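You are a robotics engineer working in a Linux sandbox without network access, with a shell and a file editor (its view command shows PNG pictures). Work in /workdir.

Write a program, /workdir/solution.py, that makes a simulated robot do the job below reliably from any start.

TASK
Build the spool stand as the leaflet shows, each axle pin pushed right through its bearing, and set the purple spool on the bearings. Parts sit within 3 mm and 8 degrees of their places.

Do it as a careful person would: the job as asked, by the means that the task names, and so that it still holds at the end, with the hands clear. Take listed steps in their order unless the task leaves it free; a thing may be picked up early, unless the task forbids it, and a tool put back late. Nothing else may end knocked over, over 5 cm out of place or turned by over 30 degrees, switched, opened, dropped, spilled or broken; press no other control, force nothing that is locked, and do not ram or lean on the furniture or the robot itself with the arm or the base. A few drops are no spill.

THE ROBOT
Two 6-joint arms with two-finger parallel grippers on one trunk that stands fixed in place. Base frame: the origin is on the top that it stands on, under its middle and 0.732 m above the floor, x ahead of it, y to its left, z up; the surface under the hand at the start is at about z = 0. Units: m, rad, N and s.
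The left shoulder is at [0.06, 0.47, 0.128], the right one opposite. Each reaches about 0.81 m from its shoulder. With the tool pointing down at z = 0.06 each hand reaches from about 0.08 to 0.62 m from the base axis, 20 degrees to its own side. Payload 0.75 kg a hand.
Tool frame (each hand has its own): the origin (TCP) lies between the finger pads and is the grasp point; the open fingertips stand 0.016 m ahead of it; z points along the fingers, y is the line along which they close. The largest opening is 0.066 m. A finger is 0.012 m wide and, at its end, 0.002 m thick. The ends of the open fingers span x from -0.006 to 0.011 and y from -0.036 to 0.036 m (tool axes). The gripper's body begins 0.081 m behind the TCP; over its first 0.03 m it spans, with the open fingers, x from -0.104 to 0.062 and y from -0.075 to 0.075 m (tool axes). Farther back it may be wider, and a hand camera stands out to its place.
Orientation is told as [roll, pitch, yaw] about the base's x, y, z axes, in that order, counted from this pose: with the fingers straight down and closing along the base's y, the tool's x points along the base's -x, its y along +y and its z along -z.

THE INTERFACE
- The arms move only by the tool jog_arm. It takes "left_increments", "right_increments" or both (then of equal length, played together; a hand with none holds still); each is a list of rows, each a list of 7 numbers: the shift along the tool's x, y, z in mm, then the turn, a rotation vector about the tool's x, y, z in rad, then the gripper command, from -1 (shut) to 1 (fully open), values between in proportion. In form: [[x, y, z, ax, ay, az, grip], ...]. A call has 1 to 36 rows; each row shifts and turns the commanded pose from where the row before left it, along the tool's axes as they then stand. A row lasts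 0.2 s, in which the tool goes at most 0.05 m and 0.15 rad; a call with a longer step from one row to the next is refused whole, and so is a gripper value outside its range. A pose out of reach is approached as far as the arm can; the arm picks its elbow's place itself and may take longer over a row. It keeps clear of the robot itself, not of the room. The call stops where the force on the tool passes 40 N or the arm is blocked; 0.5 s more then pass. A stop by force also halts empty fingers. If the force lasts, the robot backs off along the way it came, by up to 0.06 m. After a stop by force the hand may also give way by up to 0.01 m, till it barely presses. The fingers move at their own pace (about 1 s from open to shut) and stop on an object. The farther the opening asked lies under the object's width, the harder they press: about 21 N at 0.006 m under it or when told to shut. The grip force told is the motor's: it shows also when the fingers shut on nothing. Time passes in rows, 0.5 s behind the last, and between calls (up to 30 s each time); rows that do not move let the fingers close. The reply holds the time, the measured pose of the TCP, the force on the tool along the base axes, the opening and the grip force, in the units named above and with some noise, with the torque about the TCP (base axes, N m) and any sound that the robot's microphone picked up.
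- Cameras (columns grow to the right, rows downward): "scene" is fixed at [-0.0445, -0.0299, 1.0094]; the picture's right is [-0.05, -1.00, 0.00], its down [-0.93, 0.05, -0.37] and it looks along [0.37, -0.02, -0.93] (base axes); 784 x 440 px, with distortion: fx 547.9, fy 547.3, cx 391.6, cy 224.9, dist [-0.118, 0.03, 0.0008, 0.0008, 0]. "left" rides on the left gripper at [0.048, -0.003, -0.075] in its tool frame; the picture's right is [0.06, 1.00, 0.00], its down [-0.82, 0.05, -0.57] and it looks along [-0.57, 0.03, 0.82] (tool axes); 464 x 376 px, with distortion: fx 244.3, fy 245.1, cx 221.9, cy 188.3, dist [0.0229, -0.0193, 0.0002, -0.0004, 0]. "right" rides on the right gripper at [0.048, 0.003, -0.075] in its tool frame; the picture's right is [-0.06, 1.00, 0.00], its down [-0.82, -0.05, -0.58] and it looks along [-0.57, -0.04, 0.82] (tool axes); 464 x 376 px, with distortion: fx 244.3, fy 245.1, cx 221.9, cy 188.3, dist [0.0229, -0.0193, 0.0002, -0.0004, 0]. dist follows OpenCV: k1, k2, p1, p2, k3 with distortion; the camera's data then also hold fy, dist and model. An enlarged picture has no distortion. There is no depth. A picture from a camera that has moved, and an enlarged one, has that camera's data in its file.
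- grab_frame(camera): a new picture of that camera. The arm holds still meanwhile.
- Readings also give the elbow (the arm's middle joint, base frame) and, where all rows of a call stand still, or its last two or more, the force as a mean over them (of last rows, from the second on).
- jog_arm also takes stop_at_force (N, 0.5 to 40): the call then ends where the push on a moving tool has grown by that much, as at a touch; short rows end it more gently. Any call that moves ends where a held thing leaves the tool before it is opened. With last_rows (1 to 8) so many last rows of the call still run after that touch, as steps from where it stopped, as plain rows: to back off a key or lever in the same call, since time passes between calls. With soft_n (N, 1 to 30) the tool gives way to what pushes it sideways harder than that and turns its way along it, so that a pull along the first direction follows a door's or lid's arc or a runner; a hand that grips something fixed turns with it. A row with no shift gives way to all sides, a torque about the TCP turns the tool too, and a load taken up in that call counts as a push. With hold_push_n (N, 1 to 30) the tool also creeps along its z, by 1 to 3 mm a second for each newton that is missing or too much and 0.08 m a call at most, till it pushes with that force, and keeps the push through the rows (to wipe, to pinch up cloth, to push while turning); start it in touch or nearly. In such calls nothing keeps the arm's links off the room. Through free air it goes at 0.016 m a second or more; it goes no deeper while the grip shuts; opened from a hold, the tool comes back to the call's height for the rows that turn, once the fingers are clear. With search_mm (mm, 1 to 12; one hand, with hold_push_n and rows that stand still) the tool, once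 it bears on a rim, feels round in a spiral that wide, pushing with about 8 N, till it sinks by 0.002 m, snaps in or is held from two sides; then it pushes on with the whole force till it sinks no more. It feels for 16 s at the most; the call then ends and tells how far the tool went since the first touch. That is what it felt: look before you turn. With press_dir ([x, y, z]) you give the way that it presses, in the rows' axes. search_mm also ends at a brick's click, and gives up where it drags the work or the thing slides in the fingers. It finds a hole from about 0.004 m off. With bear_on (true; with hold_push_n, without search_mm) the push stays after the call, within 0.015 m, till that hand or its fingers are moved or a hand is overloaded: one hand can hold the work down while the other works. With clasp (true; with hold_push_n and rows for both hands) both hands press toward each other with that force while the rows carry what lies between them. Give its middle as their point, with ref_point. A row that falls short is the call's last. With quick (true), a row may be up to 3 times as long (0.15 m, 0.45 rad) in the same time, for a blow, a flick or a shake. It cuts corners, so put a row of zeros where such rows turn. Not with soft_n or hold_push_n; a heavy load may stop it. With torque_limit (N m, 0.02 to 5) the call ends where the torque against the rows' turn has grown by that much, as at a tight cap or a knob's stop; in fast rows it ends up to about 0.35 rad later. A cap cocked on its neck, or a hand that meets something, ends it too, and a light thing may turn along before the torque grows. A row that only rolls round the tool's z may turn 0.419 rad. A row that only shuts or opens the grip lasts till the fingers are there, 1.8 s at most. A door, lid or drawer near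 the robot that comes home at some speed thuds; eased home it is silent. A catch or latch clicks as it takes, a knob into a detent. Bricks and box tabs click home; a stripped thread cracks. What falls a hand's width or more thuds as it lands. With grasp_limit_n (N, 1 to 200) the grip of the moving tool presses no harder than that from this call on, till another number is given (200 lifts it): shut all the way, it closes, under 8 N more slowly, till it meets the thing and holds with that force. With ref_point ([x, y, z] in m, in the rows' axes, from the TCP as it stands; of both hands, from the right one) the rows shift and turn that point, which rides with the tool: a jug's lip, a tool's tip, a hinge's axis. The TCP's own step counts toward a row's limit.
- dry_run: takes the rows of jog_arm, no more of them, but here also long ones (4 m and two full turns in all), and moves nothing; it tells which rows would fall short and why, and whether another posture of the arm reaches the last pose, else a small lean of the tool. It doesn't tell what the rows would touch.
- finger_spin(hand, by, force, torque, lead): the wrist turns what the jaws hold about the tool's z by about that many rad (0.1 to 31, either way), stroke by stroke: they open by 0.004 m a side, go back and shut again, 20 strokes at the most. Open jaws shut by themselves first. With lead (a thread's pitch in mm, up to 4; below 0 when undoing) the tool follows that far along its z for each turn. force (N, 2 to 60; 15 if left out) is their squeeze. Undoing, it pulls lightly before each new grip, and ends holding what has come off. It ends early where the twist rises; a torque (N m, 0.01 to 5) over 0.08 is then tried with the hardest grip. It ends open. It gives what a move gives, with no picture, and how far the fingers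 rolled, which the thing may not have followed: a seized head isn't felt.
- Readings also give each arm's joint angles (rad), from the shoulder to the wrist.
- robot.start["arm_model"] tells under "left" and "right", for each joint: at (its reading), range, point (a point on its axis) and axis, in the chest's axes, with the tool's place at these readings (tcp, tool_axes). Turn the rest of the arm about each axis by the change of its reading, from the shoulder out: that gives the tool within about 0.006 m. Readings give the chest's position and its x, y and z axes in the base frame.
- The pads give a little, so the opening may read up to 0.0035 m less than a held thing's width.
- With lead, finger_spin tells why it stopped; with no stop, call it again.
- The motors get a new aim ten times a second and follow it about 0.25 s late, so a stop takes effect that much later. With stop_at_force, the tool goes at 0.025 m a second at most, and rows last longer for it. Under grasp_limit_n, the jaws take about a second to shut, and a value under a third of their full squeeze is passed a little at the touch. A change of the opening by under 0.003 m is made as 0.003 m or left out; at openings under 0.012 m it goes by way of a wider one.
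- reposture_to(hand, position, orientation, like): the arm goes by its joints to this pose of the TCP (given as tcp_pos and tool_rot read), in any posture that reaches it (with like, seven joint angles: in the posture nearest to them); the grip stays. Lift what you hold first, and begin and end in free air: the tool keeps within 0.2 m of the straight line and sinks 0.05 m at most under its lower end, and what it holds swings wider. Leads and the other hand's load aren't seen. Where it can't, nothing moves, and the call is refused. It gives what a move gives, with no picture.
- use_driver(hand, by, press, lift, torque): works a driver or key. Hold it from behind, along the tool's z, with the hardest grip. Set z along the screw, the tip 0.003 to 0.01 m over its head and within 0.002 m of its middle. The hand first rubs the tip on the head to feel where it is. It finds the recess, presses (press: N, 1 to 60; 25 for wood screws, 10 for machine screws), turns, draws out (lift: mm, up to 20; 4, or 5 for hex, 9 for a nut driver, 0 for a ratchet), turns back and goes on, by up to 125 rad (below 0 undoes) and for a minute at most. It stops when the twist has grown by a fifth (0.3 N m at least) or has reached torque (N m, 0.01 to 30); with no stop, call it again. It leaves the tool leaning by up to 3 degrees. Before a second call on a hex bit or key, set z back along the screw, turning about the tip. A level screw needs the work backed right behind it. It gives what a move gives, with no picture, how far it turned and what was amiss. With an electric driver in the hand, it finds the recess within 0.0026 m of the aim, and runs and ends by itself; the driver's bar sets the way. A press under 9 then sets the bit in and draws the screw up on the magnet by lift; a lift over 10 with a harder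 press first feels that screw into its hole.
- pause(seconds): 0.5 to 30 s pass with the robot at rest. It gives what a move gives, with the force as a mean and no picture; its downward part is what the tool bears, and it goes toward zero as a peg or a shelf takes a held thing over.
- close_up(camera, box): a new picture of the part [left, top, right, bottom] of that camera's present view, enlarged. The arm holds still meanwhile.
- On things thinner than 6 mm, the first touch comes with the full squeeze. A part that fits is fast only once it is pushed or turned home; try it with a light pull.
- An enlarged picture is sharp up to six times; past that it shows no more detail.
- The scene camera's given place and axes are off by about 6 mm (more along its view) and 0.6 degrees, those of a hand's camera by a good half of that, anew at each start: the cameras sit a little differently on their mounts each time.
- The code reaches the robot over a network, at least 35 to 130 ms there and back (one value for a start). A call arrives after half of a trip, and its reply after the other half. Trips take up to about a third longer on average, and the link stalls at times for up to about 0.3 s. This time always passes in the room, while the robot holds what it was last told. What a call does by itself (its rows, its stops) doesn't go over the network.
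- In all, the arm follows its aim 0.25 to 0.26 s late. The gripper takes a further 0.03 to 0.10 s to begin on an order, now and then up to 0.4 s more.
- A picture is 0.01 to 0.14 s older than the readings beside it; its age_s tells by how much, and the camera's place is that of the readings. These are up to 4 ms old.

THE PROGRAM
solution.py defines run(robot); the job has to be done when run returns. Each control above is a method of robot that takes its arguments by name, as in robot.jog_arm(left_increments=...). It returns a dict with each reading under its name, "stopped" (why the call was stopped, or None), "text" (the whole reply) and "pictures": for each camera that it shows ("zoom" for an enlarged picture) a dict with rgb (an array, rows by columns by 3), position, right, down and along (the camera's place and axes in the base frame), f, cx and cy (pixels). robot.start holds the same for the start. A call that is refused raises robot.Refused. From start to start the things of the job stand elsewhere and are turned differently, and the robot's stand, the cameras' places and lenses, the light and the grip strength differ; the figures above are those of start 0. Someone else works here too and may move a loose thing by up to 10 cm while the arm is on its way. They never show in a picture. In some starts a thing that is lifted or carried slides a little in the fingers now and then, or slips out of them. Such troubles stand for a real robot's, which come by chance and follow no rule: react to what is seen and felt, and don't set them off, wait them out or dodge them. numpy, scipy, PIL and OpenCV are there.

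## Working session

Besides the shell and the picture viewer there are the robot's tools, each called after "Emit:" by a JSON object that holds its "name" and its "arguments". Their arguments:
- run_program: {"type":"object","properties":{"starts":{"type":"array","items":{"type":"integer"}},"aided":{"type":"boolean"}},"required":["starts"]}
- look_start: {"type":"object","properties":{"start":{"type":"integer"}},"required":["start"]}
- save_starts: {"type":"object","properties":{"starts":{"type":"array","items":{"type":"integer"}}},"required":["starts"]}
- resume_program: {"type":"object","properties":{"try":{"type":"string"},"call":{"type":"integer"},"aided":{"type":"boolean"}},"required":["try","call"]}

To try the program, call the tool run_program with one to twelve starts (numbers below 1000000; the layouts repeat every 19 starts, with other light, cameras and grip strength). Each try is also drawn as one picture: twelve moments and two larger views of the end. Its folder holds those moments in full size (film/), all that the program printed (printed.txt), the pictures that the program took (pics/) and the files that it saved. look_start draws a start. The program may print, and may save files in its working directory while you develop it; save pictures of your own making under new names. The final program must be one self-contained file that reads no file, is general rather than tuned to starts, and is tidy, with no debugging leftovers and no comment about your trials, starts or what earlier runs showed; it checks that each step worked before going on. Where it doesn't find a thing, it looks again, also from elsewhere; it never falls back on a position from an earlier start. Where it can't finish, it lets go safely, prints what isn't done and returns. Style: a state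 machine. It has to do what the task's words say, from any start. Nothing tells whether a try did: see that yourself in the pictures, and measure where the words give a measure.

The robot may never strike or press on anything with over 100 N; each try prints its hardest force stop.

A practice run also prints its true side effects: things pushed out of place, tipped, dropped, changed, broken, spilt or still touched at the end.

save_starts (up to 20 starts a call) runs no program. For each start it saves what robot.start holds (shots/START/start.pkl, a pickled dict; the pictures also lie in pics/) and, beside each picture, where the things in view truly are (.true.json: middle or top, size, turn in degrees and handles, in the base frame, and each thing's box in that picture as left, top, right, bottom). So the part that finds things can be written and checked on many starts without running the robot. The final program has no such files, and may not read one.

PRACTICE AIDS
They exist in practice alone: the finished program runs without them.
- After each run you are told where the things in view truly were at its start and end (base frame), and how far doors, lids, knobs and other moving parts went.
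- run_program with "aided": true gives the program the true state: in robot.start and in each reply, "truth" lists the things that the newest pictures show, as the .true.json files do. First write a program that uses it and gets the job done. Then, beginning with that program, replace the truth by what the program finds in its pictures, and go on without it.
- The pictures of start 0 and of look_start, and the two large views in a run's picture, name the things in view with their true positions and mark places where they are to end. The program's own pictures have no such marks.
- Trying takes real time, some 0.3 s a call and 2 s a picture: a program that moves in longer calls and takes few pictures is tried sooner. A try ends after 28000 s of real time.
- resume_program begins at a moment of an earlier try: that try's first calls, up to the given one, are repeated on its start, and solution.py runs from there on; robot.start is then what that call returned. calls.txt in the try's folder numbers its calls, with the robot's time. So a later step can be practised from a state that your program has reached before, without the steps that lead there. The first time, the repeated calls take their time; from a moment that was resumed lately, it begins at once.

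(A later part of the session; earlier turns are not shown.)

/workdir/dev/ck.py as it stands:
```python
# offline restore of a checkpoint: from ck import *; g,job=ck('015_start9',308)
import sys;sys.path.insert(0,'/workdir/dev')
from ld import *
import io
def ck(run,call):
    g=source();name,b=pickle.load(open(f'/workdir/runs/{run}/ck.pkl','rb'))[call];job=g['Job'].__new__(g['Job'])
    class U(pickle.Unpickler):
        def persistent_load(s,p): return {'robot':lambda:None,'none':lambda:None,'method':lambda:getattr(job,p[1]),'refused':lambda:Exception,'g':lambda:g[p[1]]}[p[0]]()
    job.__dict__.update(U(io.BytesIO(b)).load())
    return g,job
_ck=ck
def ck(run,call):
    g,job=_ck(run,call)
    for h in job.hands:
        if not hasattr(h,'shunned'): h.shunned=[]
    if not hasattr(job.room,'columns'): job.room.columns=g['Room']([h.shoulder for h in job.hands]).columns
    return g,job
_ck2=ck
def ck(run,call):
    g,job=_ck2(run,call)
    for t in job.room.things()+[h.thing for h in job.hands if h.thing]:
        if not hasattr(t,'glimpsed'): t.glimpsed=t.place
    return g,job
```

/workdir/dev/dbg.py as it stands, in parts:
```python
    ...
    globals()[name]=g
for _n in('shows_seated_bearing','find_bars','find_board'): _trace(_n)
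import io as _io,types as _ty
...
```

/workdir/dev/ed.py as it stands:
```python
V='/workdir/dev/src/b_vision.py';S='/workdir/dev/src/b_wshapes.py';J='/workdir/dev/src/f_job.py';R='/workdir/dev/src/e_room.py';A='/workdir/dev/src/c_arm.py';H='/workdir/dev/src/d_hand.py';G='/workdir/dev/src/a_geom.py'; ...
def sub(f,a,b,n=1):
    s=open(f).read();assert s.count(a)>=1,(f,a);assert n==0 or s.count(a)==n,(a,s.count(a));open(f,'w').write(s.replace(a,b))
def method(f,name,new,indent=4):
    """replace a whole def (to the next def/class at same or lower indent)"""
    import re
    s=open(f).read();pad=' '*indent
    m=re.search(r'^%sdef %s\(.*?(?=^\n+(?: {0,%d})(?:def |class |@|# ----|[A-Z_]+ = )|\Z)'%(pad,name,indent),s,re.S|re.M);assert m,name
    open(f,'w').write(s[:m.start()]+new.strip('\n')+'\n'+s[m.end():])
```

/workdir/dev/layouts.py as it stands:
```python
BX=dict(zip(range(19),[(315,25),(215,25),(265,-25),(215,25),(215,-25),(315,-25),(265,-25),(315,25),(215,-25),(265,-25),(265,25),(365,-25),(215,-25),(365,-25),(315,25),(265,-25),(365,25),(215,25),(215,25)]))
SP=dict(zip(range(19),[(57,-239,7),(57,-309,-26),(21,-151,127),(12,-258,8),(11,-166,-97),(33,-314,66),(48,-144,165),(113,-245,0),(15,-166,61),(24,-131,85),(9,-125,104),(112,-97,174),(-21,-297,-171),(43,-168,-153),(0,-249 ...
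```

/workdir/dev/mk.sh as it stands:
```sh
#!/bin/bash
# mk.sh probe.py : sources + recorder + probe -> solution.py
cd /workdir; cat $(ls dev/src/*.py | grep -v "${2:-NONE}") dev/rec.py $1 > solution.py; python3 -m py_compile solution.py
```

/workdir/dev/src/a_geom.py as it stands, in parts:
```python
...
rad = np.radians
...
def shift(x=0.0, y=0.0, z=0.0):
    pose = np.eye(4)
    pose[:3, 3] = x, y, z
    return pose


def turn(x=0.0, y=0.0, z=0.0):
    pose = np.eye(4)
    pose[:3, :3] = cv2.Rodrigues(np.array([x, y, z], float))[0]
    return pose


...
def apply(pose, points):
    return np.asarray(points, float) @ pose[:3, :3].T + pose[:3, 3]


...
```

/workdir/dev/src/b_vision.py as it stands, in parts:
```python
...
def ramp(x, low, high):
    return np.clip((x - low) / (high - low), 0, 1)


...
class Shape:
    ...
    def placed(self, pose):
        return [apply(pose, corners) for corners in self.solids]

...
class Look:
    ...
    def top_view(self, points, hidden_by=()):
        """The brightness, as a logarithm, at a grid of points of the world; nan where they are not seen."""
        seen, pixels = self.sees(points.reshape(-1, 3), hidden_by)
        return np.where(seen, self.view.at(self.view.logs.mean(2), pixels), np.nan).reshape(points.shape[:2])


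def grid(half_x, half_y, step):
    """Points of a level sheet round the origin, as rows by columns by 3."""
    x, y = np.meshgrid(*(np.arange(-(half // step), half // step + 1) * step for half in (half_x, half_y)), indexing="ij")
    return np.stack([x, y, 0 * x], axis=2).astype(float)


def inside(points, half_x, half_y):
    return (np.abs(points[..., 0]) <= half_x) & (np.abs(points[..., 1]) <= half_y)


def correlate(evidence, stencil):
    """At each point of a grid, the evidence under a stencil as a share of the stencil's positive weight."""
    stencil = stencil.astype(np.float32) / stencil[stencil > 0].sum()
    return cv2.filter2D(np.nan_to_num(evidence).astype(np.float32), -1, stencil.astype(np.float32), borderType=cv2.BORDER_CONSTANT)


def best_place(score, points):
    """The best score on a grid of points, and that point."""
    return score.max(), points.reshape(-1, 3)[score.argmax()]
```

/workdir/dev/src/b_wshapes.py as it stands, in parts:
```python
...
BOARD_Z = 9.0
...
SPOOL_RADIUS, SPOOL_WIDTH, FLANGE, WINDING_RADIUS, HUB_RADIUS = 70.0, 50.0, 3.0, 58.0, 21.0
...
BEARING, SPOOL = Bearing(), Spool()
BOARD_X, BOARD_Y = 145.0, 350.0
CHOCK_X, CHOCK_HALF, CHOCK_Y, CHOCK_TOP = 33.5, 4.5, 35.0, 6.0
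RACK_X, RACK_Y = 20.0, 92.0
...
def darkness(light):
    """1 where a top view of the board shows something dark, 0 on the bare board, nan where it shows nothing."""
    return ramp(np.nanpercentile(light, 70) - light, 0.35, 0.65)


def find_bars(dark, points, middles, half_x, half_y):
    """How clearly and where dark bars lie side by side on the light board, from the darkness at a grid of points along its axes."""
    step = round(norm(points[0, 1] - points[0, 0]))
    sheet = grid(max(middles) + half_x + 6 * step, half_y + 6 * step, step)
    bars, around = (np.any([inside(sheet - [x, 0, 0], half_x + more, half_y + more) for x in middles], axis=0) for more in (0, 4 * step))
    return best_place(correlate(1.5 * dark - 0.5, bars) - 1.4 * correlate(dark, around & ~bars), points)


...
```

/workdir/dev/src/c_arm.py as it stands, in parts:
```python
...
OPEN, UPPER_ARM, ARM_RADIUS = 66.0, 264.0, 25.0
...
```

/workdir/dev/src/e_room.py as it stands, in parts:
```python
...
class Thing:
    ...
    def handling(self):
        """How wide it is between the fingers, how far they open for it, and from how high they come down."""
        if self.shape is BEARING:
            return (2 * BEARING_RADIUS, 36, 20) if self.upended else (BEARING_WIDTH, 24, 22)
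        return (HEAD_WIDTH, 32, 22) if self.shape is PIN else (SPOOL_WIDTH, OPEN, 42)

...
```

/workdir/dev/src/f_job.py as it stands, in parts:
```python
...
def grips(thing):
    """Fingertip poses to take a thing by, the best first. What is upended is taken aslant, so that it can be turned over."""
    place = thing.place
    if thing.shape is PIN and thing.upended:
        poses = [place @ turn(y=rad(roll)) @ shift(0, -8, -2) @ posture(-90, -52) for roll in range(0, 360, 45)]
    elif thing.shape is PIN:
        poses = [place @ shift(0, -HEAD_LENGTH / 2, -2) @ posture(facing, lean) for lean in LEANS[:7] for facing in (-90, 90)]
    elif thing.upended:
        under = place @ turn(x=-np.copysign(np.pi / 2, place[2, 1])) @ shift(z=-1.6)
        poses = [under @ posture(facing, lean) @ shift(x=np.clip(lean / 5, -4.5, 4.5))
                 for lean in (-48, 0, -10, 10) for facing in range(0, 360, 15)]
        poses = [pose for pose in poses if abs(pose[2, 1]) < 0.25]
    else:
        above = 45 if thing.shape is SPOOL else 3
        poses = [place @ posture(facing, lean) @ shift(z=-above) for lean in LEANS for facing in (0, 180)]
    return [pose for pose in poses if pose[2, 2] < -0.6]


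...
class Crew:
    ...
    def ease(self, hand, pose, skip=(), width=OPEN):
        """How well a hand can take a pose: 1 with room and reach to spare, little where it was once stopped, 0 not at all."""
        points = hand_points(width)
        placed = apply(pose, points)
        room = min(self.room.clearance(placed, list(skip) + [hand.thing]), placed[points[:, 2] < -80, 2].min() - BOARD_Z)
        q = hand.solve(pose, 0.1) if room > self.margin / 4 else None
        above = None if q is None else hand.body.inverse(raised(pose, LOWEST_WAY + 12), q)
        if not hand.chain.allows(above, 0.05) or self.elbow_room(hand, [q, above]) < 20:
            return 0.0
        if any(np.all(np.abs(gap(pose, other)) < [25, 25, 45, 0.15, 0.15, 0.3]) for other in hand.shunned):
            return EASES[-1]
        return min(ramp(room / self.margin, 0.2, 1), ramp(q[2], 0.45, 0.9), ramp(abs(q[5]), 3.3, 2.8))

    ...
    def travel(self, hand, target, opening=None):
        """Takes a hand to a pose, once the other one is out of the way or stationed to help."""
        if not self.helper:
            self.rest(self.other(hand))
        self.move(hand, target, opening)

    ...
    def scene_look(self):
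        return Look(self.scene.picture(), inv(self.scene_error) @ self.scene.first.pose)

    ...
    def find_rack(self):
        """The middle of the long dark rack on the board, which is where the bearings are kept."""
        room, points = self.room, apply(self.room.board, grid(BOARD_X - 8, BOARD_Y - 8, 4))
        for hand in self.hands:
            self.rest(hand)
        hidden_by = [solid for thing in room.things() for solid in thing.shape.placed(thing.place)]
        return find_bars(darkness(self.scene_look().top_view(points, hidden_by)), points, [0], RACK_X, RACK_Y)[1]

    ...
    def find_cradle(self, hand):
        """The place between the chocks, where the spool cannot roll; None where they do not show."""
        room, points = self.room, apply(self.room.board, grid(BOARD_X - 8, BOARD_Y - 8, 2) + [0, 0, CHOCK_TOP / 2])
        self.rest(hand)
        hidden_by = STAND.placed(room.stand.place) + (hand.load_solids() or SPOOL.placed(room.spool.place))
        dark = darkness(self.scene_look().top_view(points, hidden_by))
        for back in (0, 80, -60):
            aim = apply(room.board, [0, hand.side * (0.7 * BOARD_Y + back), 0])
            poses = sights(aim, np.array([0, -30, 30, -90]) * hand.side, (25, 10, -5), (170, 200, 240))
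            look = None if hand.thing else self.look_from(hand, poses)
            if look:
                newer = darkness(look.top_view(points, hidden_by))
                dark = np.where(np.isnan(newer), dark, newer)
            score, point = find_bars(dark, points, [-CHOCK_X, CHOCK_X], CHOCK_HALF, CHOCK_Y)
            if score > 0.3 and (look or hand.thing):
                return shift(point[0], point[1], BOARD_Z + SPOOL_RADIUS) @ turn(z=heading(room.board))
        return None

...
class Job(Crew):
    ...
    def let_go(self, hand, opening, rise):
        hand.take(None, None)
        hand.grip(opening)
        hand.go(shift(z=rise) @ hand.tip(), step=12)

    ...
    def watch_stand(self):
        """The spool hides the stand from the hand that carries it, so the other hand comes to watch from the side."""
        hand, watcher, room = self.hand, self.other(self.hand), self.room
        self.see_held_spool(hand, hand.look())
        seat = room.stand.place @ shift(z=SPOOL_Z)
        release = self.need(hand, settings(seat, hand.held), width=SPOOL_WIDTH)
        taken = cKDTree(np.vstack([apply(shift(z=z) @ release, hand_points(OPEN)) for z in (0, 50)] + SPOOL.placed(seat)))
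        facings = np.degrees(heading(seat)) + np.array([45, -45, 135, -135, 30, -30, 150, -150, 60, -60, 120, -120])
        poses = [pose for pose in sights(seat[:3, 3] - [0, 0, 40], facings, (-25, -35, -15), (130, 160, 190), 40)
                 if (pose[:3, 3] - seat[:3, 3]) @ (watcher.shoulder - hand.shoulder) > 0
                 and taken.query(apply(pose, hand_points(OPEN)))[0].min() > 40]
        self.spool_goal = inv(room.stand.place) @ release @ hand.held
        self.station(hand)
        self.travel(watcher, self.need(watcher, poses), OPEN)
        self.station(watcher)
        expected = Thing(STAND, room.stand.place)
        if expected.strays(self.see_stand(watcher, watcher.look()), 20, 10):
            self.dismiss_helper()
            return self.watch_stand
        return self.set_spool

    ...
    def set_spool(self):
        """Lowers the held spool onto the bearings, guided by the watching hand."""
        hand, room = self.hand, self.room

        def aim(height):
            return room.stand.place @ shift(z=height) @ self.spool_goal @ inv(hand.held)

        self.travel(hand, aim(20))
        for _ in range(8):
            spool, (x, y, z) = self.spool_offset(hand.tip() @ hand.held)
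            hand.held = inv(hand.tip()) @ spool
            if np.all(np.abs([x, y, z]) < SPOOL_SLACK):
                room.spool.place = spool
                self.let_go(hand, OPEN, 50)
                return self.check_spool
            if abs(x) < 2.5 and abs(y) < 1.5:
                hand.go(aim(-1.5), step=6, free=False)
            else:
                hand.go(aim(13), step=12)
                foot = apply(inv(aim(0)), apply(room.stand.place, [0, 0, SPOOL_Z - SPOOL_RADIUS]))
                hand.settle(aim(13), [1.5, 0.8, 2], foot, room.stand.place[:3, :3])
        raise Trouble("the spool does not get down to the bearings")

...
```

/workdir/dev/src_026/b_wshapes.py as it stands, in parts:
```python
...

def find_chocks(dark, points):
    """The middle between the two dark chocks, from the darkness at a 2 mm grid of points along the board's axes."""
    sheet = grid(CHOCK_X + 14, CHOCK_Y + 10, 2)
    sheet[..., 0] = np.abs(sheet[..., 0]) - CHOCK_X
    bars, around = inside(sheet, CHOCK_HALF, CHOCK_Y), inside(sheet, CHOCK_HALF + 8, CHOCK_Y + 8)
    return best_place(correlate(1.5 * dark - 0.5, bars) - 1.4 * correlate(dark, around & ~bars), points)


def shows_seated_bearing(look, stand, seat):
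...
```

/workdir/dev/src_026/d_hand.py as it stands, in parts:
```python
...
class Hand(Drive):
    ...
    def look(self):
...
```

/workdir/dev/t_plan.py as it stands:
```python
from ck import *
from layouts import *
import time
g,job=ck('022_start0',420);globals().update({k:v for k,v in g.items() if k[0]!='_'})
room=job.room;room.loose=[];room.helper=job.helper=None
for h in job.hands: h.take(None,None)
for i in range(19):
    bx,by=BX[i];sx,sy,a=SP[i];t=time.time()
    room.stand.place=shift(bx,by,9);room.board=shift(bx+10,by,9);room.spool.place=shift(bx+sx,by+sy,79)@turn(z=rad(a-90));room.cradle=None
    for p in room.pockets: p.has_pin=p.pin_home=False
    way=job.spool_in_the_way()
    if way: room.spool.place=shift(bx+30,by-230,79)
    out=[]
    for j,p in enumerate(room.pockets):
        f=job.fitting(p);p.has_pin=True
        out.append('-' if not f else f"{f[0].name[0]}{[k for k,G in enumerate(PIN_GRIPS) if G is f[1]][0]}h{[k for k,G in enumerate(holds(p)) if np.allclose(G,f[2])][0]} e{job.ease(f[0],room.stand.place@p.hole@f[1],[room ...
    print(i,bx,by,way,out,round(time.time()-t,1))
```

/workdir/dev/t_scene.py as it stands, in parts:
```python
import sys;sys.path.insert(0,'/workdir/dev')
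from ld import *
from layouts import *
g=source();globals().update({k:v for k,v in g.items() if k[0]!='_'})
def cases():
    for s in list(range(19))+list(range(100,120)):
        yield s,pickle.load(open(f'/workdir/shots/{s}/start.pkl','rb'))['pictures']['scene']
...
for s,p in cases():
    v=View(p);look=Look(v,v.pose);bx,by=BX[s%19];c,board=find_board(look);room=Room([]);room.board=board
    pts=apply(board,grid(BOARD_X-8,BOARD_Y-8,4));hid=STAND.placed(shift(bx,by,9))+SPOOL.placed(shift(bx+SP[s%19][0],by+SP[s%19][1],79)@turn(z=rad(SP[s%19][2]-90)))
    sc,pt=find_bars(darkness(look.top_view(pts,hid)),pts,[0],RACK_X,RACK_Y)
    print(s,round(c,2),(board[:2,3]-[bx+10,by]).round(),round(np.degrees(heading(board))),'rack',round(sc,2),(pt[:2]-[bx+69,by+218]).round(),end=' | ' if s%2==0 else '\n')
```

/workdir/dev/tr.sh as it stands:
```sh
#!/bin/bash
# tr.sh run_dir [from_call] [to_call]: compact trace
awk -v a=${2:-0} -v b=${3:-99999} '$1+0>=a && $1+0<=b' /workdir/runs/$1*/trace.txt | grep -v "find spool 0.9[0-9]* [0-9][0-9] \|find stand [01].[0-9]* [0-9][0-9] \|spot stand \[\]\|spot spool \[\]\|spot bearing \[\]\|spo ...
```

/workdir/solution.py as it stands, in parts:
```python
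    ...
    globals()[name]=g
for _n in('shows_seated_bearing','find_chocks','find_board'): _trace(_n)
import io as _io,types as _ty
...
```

View /tmp/a.png

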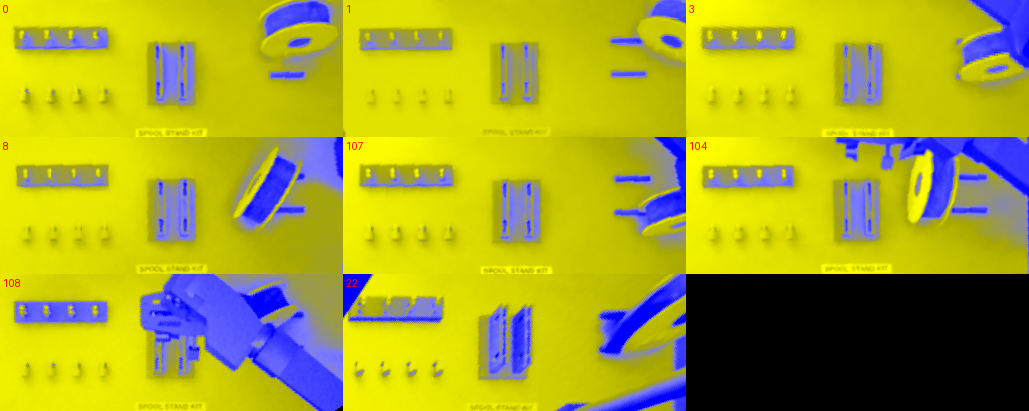

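```bash
cd /workdir; cat > /tmp/e.py <<'X'
import sys;sys.path.insert(0,'/workdir/dev')
from ed import *
method(S,'find_board','''
def find_oblong(light, points, half_x, half_y, angles=(0,)):
    """The oblong that is lighter than its surroundings all round, in a top view at a 4 mm grid: its clearness, middle and angle."""
    light = np.nan_to_num(light - np.nanmedian(light)).astype(np.float32)
    contrast = np.clip(cv2.GaussianBlur(light, (0, 0), 0.7) - cv2.GaussianBlur(light, (0, 0), 3), -0.1, 0.1) / 0.1
    sheet, found = grid(*[np.hypot(half_x, half_y) + 20] * 2, 4), []
    for angle in angles:
        rims = [inside(apply(turn(z=-angle), sheet), half_x + more, half_y + more) * 1.0 for more in (-10, 0, 10)]
        found.append((*best_place(correlate(contrast, 2 * rims[1] - rims[0] - rims[2]) / 2, points), angle))
    return max(found, key=lambda item: item[0])


def find_board(look):
    """The light kit board on the darker table: how clearly it shows, and the pose of its top."""
    points = grid(500, 700, 4) + [350, 0, BOARD_Z]
    clearness, middle, angle = find_oblong(look.top_view(points), points, BOARD_X, BOARD_Y, rad(np.arange(-45, 46)))
    return clearness, shift(*middle) @ turn(z=angle)
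''',0)
method(S,'find_bars','''
def find_chocks(dark, points):
    """The middle between the two dark chocks, from the darkness at a 2 mm grid of points along the board's axes."""
    sheet = grid(CHOCK_X + 14, CHOCK_Y + 10, 2)
    sheet[..., 0] = np.abs(sheet[..., 0]) - CHOCK_X
    bars, around = inside(sheet, CHOCK_HALF, CHOCK_Y), inside(sheet, CHOCK_HALF + 8, CHOCK_Y + 8)
    return best_place(correlate(1.5 * dark - 0.5, bars) - 1.4 * correlate(dark, around & ~bars), points)
''',0)
sub(J,'find_bars(dark, points, [-CHOCK_X, CHOCK_X], CHOCK_HALF, CHOCK_Y)','find_chocks(dark, points)')
sub(J,'find_bars(darkness(self.scene_look().top_view(points, hidden_by)), points, [0], RACK_X, RACK_Y)[1]','find_oblong(-self.scene_look().top_view(points, hidden_by), points, RACK_X, RACK_Y)[1]')
sub(D,"'find_bars'","'find_chocks'")
sub('/workdir/dev/t_scene.py','sc,pt=find_bars(darkness(look.top_view(pts,hid)),pts,[0],RACK_X,RACK_Y)','sc,pt,_=find_oblong(-look.top_view(pts,hid),pts,RACK_X,RACK_Y)')
X
python3 /tmp/e.py; export OMP_NUM_THREADS=1; python3 dev/t_scene.py; python3 dev/t_plan.py
```

```text
0 0.87 [5. 3.] 0 rack 0.61 [6. 5.] | 1 0.7 [ 5. 11.] -1 rack 0.59 [6. 8.]
2 0.8 [ 3. -3.] 1 rack 0.63 [0. 0.] | 3 0.69 [ 5. 11.] 0 rack 0.58 [ 6. 13.]
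4 0.63 [-7. -3.] 1 rack 0.63 [-10.  -4.] | 5 0.51 [ 5. 13.] 0 rack 0.53 [ 6. 11.]
6 0.61 [  3. -15.] 1 rack 0.67 [  0. -12.] | 7 0.58 [-3.  7.] 0 rack 0.56 [-2.  9.]
8 0.75 [ 5. -7.] -1 rack 0.61 [ 10. -10.] | 9 0.76 [-5.  9.] 1 rack 0.61 [-4. 12.]
10 0.8 [-5.  7.] 0 rack 0.61 [0. 9.] | 11 0.65 [11. -3.] 1 rack 0.47 [ 8. -4.]
12 0.44 [13.  1.] 1 rack 0.49 [10. -4.] | 13 0.67 [3. 9.] 0 rack 0.45 [ 4. 11.]
14 0.7 [17.  3.] 0 rack 0.62 [18.  5.] | 15 0.63 [-13.   1.] -1 rack 0.41 [-8. -2.]
16 0.58 [ -1. -17.] 0 rack 0.59 [  0. -15.] | 17 0.82 [5. 3.] 1 rack 0.62 [6. 2.]
18 0.75 [-3.  7.] 0 rack 0.68 [-2.  5.] | 100 0.64 [ -3. -11.] 0 rack 0.71 [-2. -9.] | 101 0.69 [ -1. -19.] 0 rack 0.66 [ -4. -17.]
102 0.59 [ 13. -13.] 1 rack 0.63 [ 10. -10.] | 103 0.61 [-3. -7.] 1 rack 0.58 [ -2. -12.]
104 0.51 [-5.  1.] -1 rack 0.6 [-4.  2.] | 105 0.55 [7. 3.] 1 rack 0.62 [4. 2.]
106 0.55 [-1.  1.] -1 rack 0.61 [4. 6.] | 107 0.69 [ 1. -3.] 0 rack 0.58 [ 2. -5.]
108 0.78 [ 11. -11.] 0 rack 0.76 [12. -9.] | 109 0.73 [-3.  3.] 0 rack 0.68 [-2.  5.]
110 0.67 [15. -7.] 0 rack 0.68 [16. -9.] | 111 0.67 [11. 23.] 0 rack 0.67 [16. 25.]
112 0.82 [ 1. -9.] 0 rack 0.69 [  2. -11.] | 113 0.71 [ 9. -1.] -1 rack 0.7 [10. -4.]
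114 0.55 [ 9. 15.] -1 rack 0.68 [14. 12.] | 115 0.79 [5. 3.] 0 rack 0.59 [6. 5.]
116 0.63 [11. -7.] 0 rack 0.59 [ 8. -9.] | 117 0.77 [-7. -5.] -1 rack 0.7 [-6. -8.]
118 0.39 [-11.  -3.] 1 rack 0.6 [-10.   0.] | 119 0.53 [13. -7.] 0 rack 0.59 [10. -5.]
22 0.46 [  5. -13.] 0 rack 0.38 [6. 5.] | 0 315 25 True ['r1h5 e1.0', 'r1h5 e1.0', 'l0h43 e1.0', 'l0h43 e1.0'] 0.5
1 215 25 False ['r0h2 e1.0', 'r0h2 e1.0', 'l0h52 e1.0', 'l0h43 e1.0'] 0.4
2 265 -25 True ['r1h5 e1.0', 'r1h5 e1.0', 'l0h81 e1.0', 'l0h43 e1.0'] 0.4
3 215 25 False ['r1h5 e1.0', 'r1h5 e0.8', 'l0h52 e1.0', 'l0h58 e1.0'] 0.4
4 215 -25 True ['r1h10 e1.0', 'r1h5 e0.9', 'l0h71 e1.0', 'l0h43 e1.0'] 0.8
5 315 -25 False ['r0h2 e1.0', 'r0h2 e1.0', 'l0h43 e1.0', 'l0h43 e1.0'] 0.4
6 265 -25 True ['r1h5 e1.0', 'r1h5 e1.0', 'l0h81 e1.0', 'l0h43 e1.0'] 0.4
7 315 25 False ['r0h2 e1.0', 'r0h2 e1.0', 'l0h43 e1.0', 'l0h43 e1.0'] 0.4
8 215 -25 True ['r1h10 e1.0', 'r1h5 e0.9', 'l0h71 e1.0', 'l0h43 e1.0'] 0.3
9 265 -25 True ['r1h5 e1.0', 'r1h5 e1.0', 'l0h81 e1.0', 'l0h43 e1.0'] 0.3
10 265 25 True ['r1h5 e1.0', 'r1h5 e1.0', 'l0h81 e1.0', 'l0h43 e1.0'] 0.3
11 365 -25 True ['r1h5 e1.0', 'r1h5 e1.0', 'l0h43 e1.0', 'l0h43 e1.0'] 0.3
12 215 -25 False ['r0h2 e1.0', 'r1h5 e0.9', 'l0h52 e1.0', 'l0h43 e1.0'] 0.4
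13 365 -25 True ['r1h5 e1.0', 'r1h5 e1.0', 'l0h43 e1.0', 'l0h43 e1.0'] 0.3
14 315 25 False ['r1h5 e1.0', 'r1h5 e1.0', 'l0h81 e1.0', 'l0h65 e1.0'] 1.2
15 265 -25 True ['r1h5 e1.0', 'r1h5 e1.0', 'l0h81 e1.0', 'l0h43 e1.0'] 1.0
16 365 25 False ['r1h5 e0.8', 'r1h5 e1.0', 'l0h52 e1.0', 'l0h43 e1.0'] 0.4
17 215 25 True ['r1h5 e1.0', 'r1h5 e0.8', 'l0h71 e1.0', 'l0h43 e1.0'] 0.3
18 215 25 False ['r0h2 e1.0', 'r0h2 e1.0', 'l0h52 e1.0', 'l0h43 e1.0'] 0.4
```

```bash
cd /workdir; n=$(grep "!! " runs/027_start27/trace.txt | head -1 | cut -d' ' -f1); dev/tr.sh 027_start27 $((n-8)) $((n+14)); for s in 0 15 16 18 12 27 25; do echo "$s: $(grep 'spool offset' runs/027_start$s/trace.txt | sed 's/.*offset//' | tr -s ' ' | tr '\n' ' ')"; done; cat dev/pins.sh
```

```text
282 settle True [-0.7 0.1 0.1 0.1 0.1 -0.3] q [1.46 -0.03 2.4 -0.5 0.82 -1.36]
283 grip 0 -> 14.0
284 go [-0.8 0.4 -1.4 0.3 0.2 -0.2] w 14.0 [-0.2 1.6 0.4]
284 HOLD_STAND left t 470.8
288 find stand 0.89 383 at [217 -25.3 8.2 0.6 0 0.3] moved [-0.3 -0.4 -0.8 0.6 0 0.4]
289 settle True [-1.9 0.5 1.2 0.2 -0.1 0.2] q [1.15 0.12 2.25 0.15 0.1 -2.68]
289 !! Trouble('the right hand cannot reach [237 -64 14.]')
289 RECOVER left t 490.6
290 grip 0 -> 14.0
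291 go [1.4 -0 -2.3 0.3 -0.1 0.2] w 14.0 [-0.2 0.5 -0.4]
292 HOLD_STAND left t 
299 find stand 0.91 394 at [217 -25.1 8.8 0.5 -0.1 0.3] moved [-0.1 0.6 -0.2 0.5 -0.1 0.1]
301 settle True [0.6 -0.1 0.3 -0.1 0.3 0.1] q [1.16 0.11 2.25 0.04 0.09 -2.57]
302 go [-1.5 -1.6 -1.7 -0.7 0.1 0.4] w 0.0 [-1.2 -3.1 -2.8]
303 bear [-0.4 -3.2 14.3] [0.49, -3.34, 13.51] [240.6 -63.6 15.9]
303 INSERT_PIN left t 521.9
0:  [0.41 0.32 4.21]  [-0.1 -0.31 0.22]  [ 0.16 -0.21 -0.46] 
15:  [ 1.12 -4.91 16.66]  [ 0.18 -1.27 8.73]  [-0.15 -0.3 -0.45]  [-0.32 -0.28 -0.37] 
16:  [ 1.49 -2.92 18.83]  [-0.52 0.34 12.66]  [ 0.13 -0.8 0.21]  [ 0.01 -0.81 -0.02] 
18:  [ 1.05 -2.15 14.98]  [ 0.54 -1.16 10.57]  [0.28 0.63 0.32]  [-0.31 0.76 0.13] 
12:  [ 0.33 -2.87 22.07]  [ 0.73 -1.57 13.46]  [ 0.68 -1.46 12.77]  [-0.46 -1.26 0.04]  [-0.36 -1.31 -0.11] 
27:  [ 0.37 -1.87 17.99]  [ 0.2 -1.11 13.03]  [-0.16 -0.57 0.78]  [-0.84 -0.42 0.29] 
25:  [-0.63 -1.4 17.8 ]  [ 0.06 0.36 -0.44]  [-0.18 0.5 -0.25] 
#!/bin/bash
# pin-related summary of a run
grep "HOLD_ST\|bear \[\|tip at\|find head\|!!\|SQUARE\|PRESS\|  go .* w 1[34]\|INSERT" /workdir/runs/$1*/trace.txt | awk '/find head/{if($1==l)next; l=$1} {print}' | sed 's/  */ /g; s/\[ /[/g; s/\. /  /g;s/  */ /g; s/ at \[[^]]*\] moved//; s/pin in hand//' | cut -c1-${2:-120}
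```

```bash
cd /workdir; n=$(grep "WATCH_STAND" runs/027_start0/trace.txt | head -1 | cut -d' ' -f1); dev/tr.sh 027_start0 $((n-8)) $((n+14)); cat > /tmp/e.py <<'X'
import sys;sys.path.insert(0,'/workdir/dev')
from ed import *
sub(J,'ramp(q[2], 0.45, 0.9), ramp(abs(q[5]), 3.3, 2.8))','ramp(q[2], 0.45, 0.9), ramp(q[4], 0.05, 0.4), ramp(abs(q[5]), 3.3, 2.8))')
X
python3 /tmp/e.py; export OMP_NUM_THREADS=1; python3 dev/t_plan.py
```

```text
315 find head 0.99 199 at [279.8 54.6 27.2 10.3 -0.4 179.5] moved [-0.1 0.3 -0.3 -0.5 -7.1 -0.2]
315 find head 0.99 199 at [279.8 54.6 27.1 10.4 -0.4 179.5] moved [-0.2 0.3 -0.2 -0.6 7.9 -0.1]
315 find head 1.0 180 at [279.6 54.6 27 17.8 -0.2 -179 ] moved [0.2 0.3 -0.4 -0.2 -4.1 0.1]
316 LOCATE right t 
319 find spool 0.81 159 at [346.4 -206.1 78.1 -0.4 0 0.4] moved [-0.1 -0.3 -0.9 -0.4 0 0.4]
319 GRASP right t 
321 settle True [-0.3 0.7 1.9 0.2 -0.2 -0.3] q [0.69 0.14 1.7 0.11 1.33 0.73]
322 grip 0 -> 49.8
323 go [0.2 -0 2.6 0.3 -0.2 0.2] w 49.8 [5.1 4 -2.8]
323 WATCH_STAND right t 564.0
324 find spool 1.0 217 at [347.4 -205.7 99.9 0.1 0.2 0.2] moved [1.5 0.2 1.1 0.2 -0 -0.1]
326 find stand 0.96 376 at [316.5 26.7 6.8 0.6 -0.4 -0.1] moved [0.9 3.2 -2.2 0.6 -0.4 0 ]
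326 SET_SPOOL right t 
330 find spool 0.97 602 at [316.9 27 101.5 -0.5 -19.8 -0.9] moved [-2.7 0.5 -8.4 -0.1 0 -0.9]
330 find stand 0.97 581 at [317.4 26.5 7.7 0.7 -0.6 0 ] moved [1.3 0.7 -1.3 0.7 -0.6 0.3]
330 spool offset [0.41 0.32 4.21]
331 go [-0.3 -0.8 0.1 -0 -0 -0 ] w 49.8 [4.6 13.3 1.1]
334 find spool 0.97 615 at [316.4 26 97.7 -0 -20 -0.1] moved [0.2 0.2 0.6 -0.1 -0 -0.1]
334 find stand 0.97 568 at [317.3 26.5 7.9 0.5 -0.5 0 ] moved [1.2 1.5 -1.1 0.5 -0.5 0 ]
334 spool offset [-0.1 -0.31 0.22]
335 grip 66 -> 65.8
336 CHECK_SPOOL right t 580.7
0 315 25 True ['r1h10 e1.0', 'r1h5 e1.0', 'l0h43 e1.0', 'l0h43 e1.0'] 0.5
1 215 25 False ['r0h2 e1.0', 'r0h2 e1.0', 'l0h52 e1.0', 'l0h43 e1.0'] 0.4
2 265 -25 True ['r1h10 e1.0', 'r1h5 e1.0', 'l0h84 e1.0', 'l0h43 e1.0'] 0.4
3 215 25 False ['r1h16 e1.0', 'r1h5 e0.8', 'l0h52 e1.0', 'l0h65 e1.0'] 0.5
4 215 -25 True ['r1h16 e1.0', 'r1h5 e0.9', 'l0h84 e1.0', 'l0h43 e1.0'] 0.9
5 315 -25 False ['r0h2 e1.0', 'r0h2 e1.0', 'l0h43 e1.0', 'l0h43 e1.0'] 0.4
6 265 -25 True ['r1h10 e1.0', 'r1h5 e1.0', 'l0h84 e1.0', 'l0h43 e1.0'] 0.4
7 315 25 False ['r0h2 e1.0', 'r0h2 e1.0', 'l0h43 e1.0', 'l0h43 e1.0'] 0.4
8 215 -25 True ['r1h16 e1.0', 'r1h5 e0.9', 'l0h84 e1.0', 'l0h43 e1.0'] 0.4
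9 265 -25 True ['r1h10 e1.0', 'r1h5 e1.0', 'l0h84 e1.0', 'l0h43 e1.0'] 0.4
10 265 25 True ['r1h10 e1.0', 'r1h5 e1.0', 'l0h81 e1.0', 'l0h43 e1.0'] 0.3
11 365 -25 True ['r1h10 e1.0', 'r1h5 e1.0', 'l0h43 e1.0', 'l0h43 e1.0'] 0.3
12 215 -25 False ['r0h2 e1.0', 'r1h5 e0.9', 'l0h84 e1.0', 'l0h43 e1.0'] 0.5
13 365 -25 True ['r1h10 e1.0', 'r1h5 e1.0', 'l0h43 e1.0', 'l0h43 e1.0'] 0.3
14 315 25 False ['r1h10 e1.0', 'r1h5 e1.0', 'l0h81 e1.0', 'l0h65 e1.0'] 1.3
15 265 -25 True ['r1h10 e1.0', 'r1h5 e1.0', 'l0h84 e1.0', 'l0h43 e1.0'] 1.0
16 365 25 False ['r1h5 e0.8', 'r1h5 e1.0', 'l0h52 e1.0', 'l0h43 e1.0'] 0.4
17 215 25 True ['r1h16 e1.0', 'r1h5 e0.8', 'l0h81 e1.0', 'l0h43 e1.0'] 0.4
18 215 25 False ['r0h2 e1.0', 'r0h2 e1.0', 'l0h52 e1.0', 'l0h43 e1.0'] 0.4
```

```bash
cd /workdir; cat > /tmp/e.py <<'X'
import sys;sys.path.insert(0,'/workdir/dev')
from ed import *
sub(J,'above = 45 if thing.shape is SPOOL else 3','above = 38 if thing.shape is SPOOL else 3')
sub(R,'(SPOOL_WIDTH, OPEN, 42)','(SPOOL_WIDTH, OPEN, 49)')
sub(J,'self.let_go(hand, OPEN, 50)','self.let_go(hand, OPEN, 55)')
sub(J,'for z in (0, 50)] + SPOOL.placed(seat)','for z in (0, 55)] + SPOOL.placed(seat)')
sub(J,'self.travel(hand, aim(20))','self.travel(hand, aim(30))')
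sub(J,'if abs(x) < 2.5 and abs(y) < 1.5:','if abs(x) < 2.5 and abs(y) < 1.5 and z < 18:')
X
python3 /tmp/e.py; dev/mk.sh dev/dbg.py; cat > dev/sum.sh <<'X'
#!/bin/bash
# sum.sh RUN : troubles and extra steps per start
for d in /workdir/runs/$1_start*; do echo "== $(basename $d) $(for k in PARK_SPOOL RELAY PRESS_PIN SEARCH PUT_BACK; do c=$(grep -c " $k " $d/trace.txt); [ $c -gt 0 ] && echo -n "$k:$c "; done)"; grep "!! " $d/trace.txt | cut -c1-150; done
X
chmod +x dev/sum.sh; dev/sum.sh 027 | grep -v blocked
```

```text
== 027_start0 PARK_SPOOL:1 RELAY:2 SEARCH:2 
== 027_start12 RELAY:1 SEARCH:3 
== 027_start15 PARK_SPOOL:1 RELAY:2 SEARCH:3 
== 027_start16 RELAY:2 SEARCH:2 
== 027_start18 RELAY:2 SEARCH:3 
== 027_start22 SEARCH:1 
== 027_start25 PARK_SPOOL:1 RELAY:2 SEARCH:5 
== 027_start27 PARK_SPOOL:1 RELAY:2 SEARCH:3 
289   !! Trouble('the right hand cannot reach [237. -64.  14.]')
```

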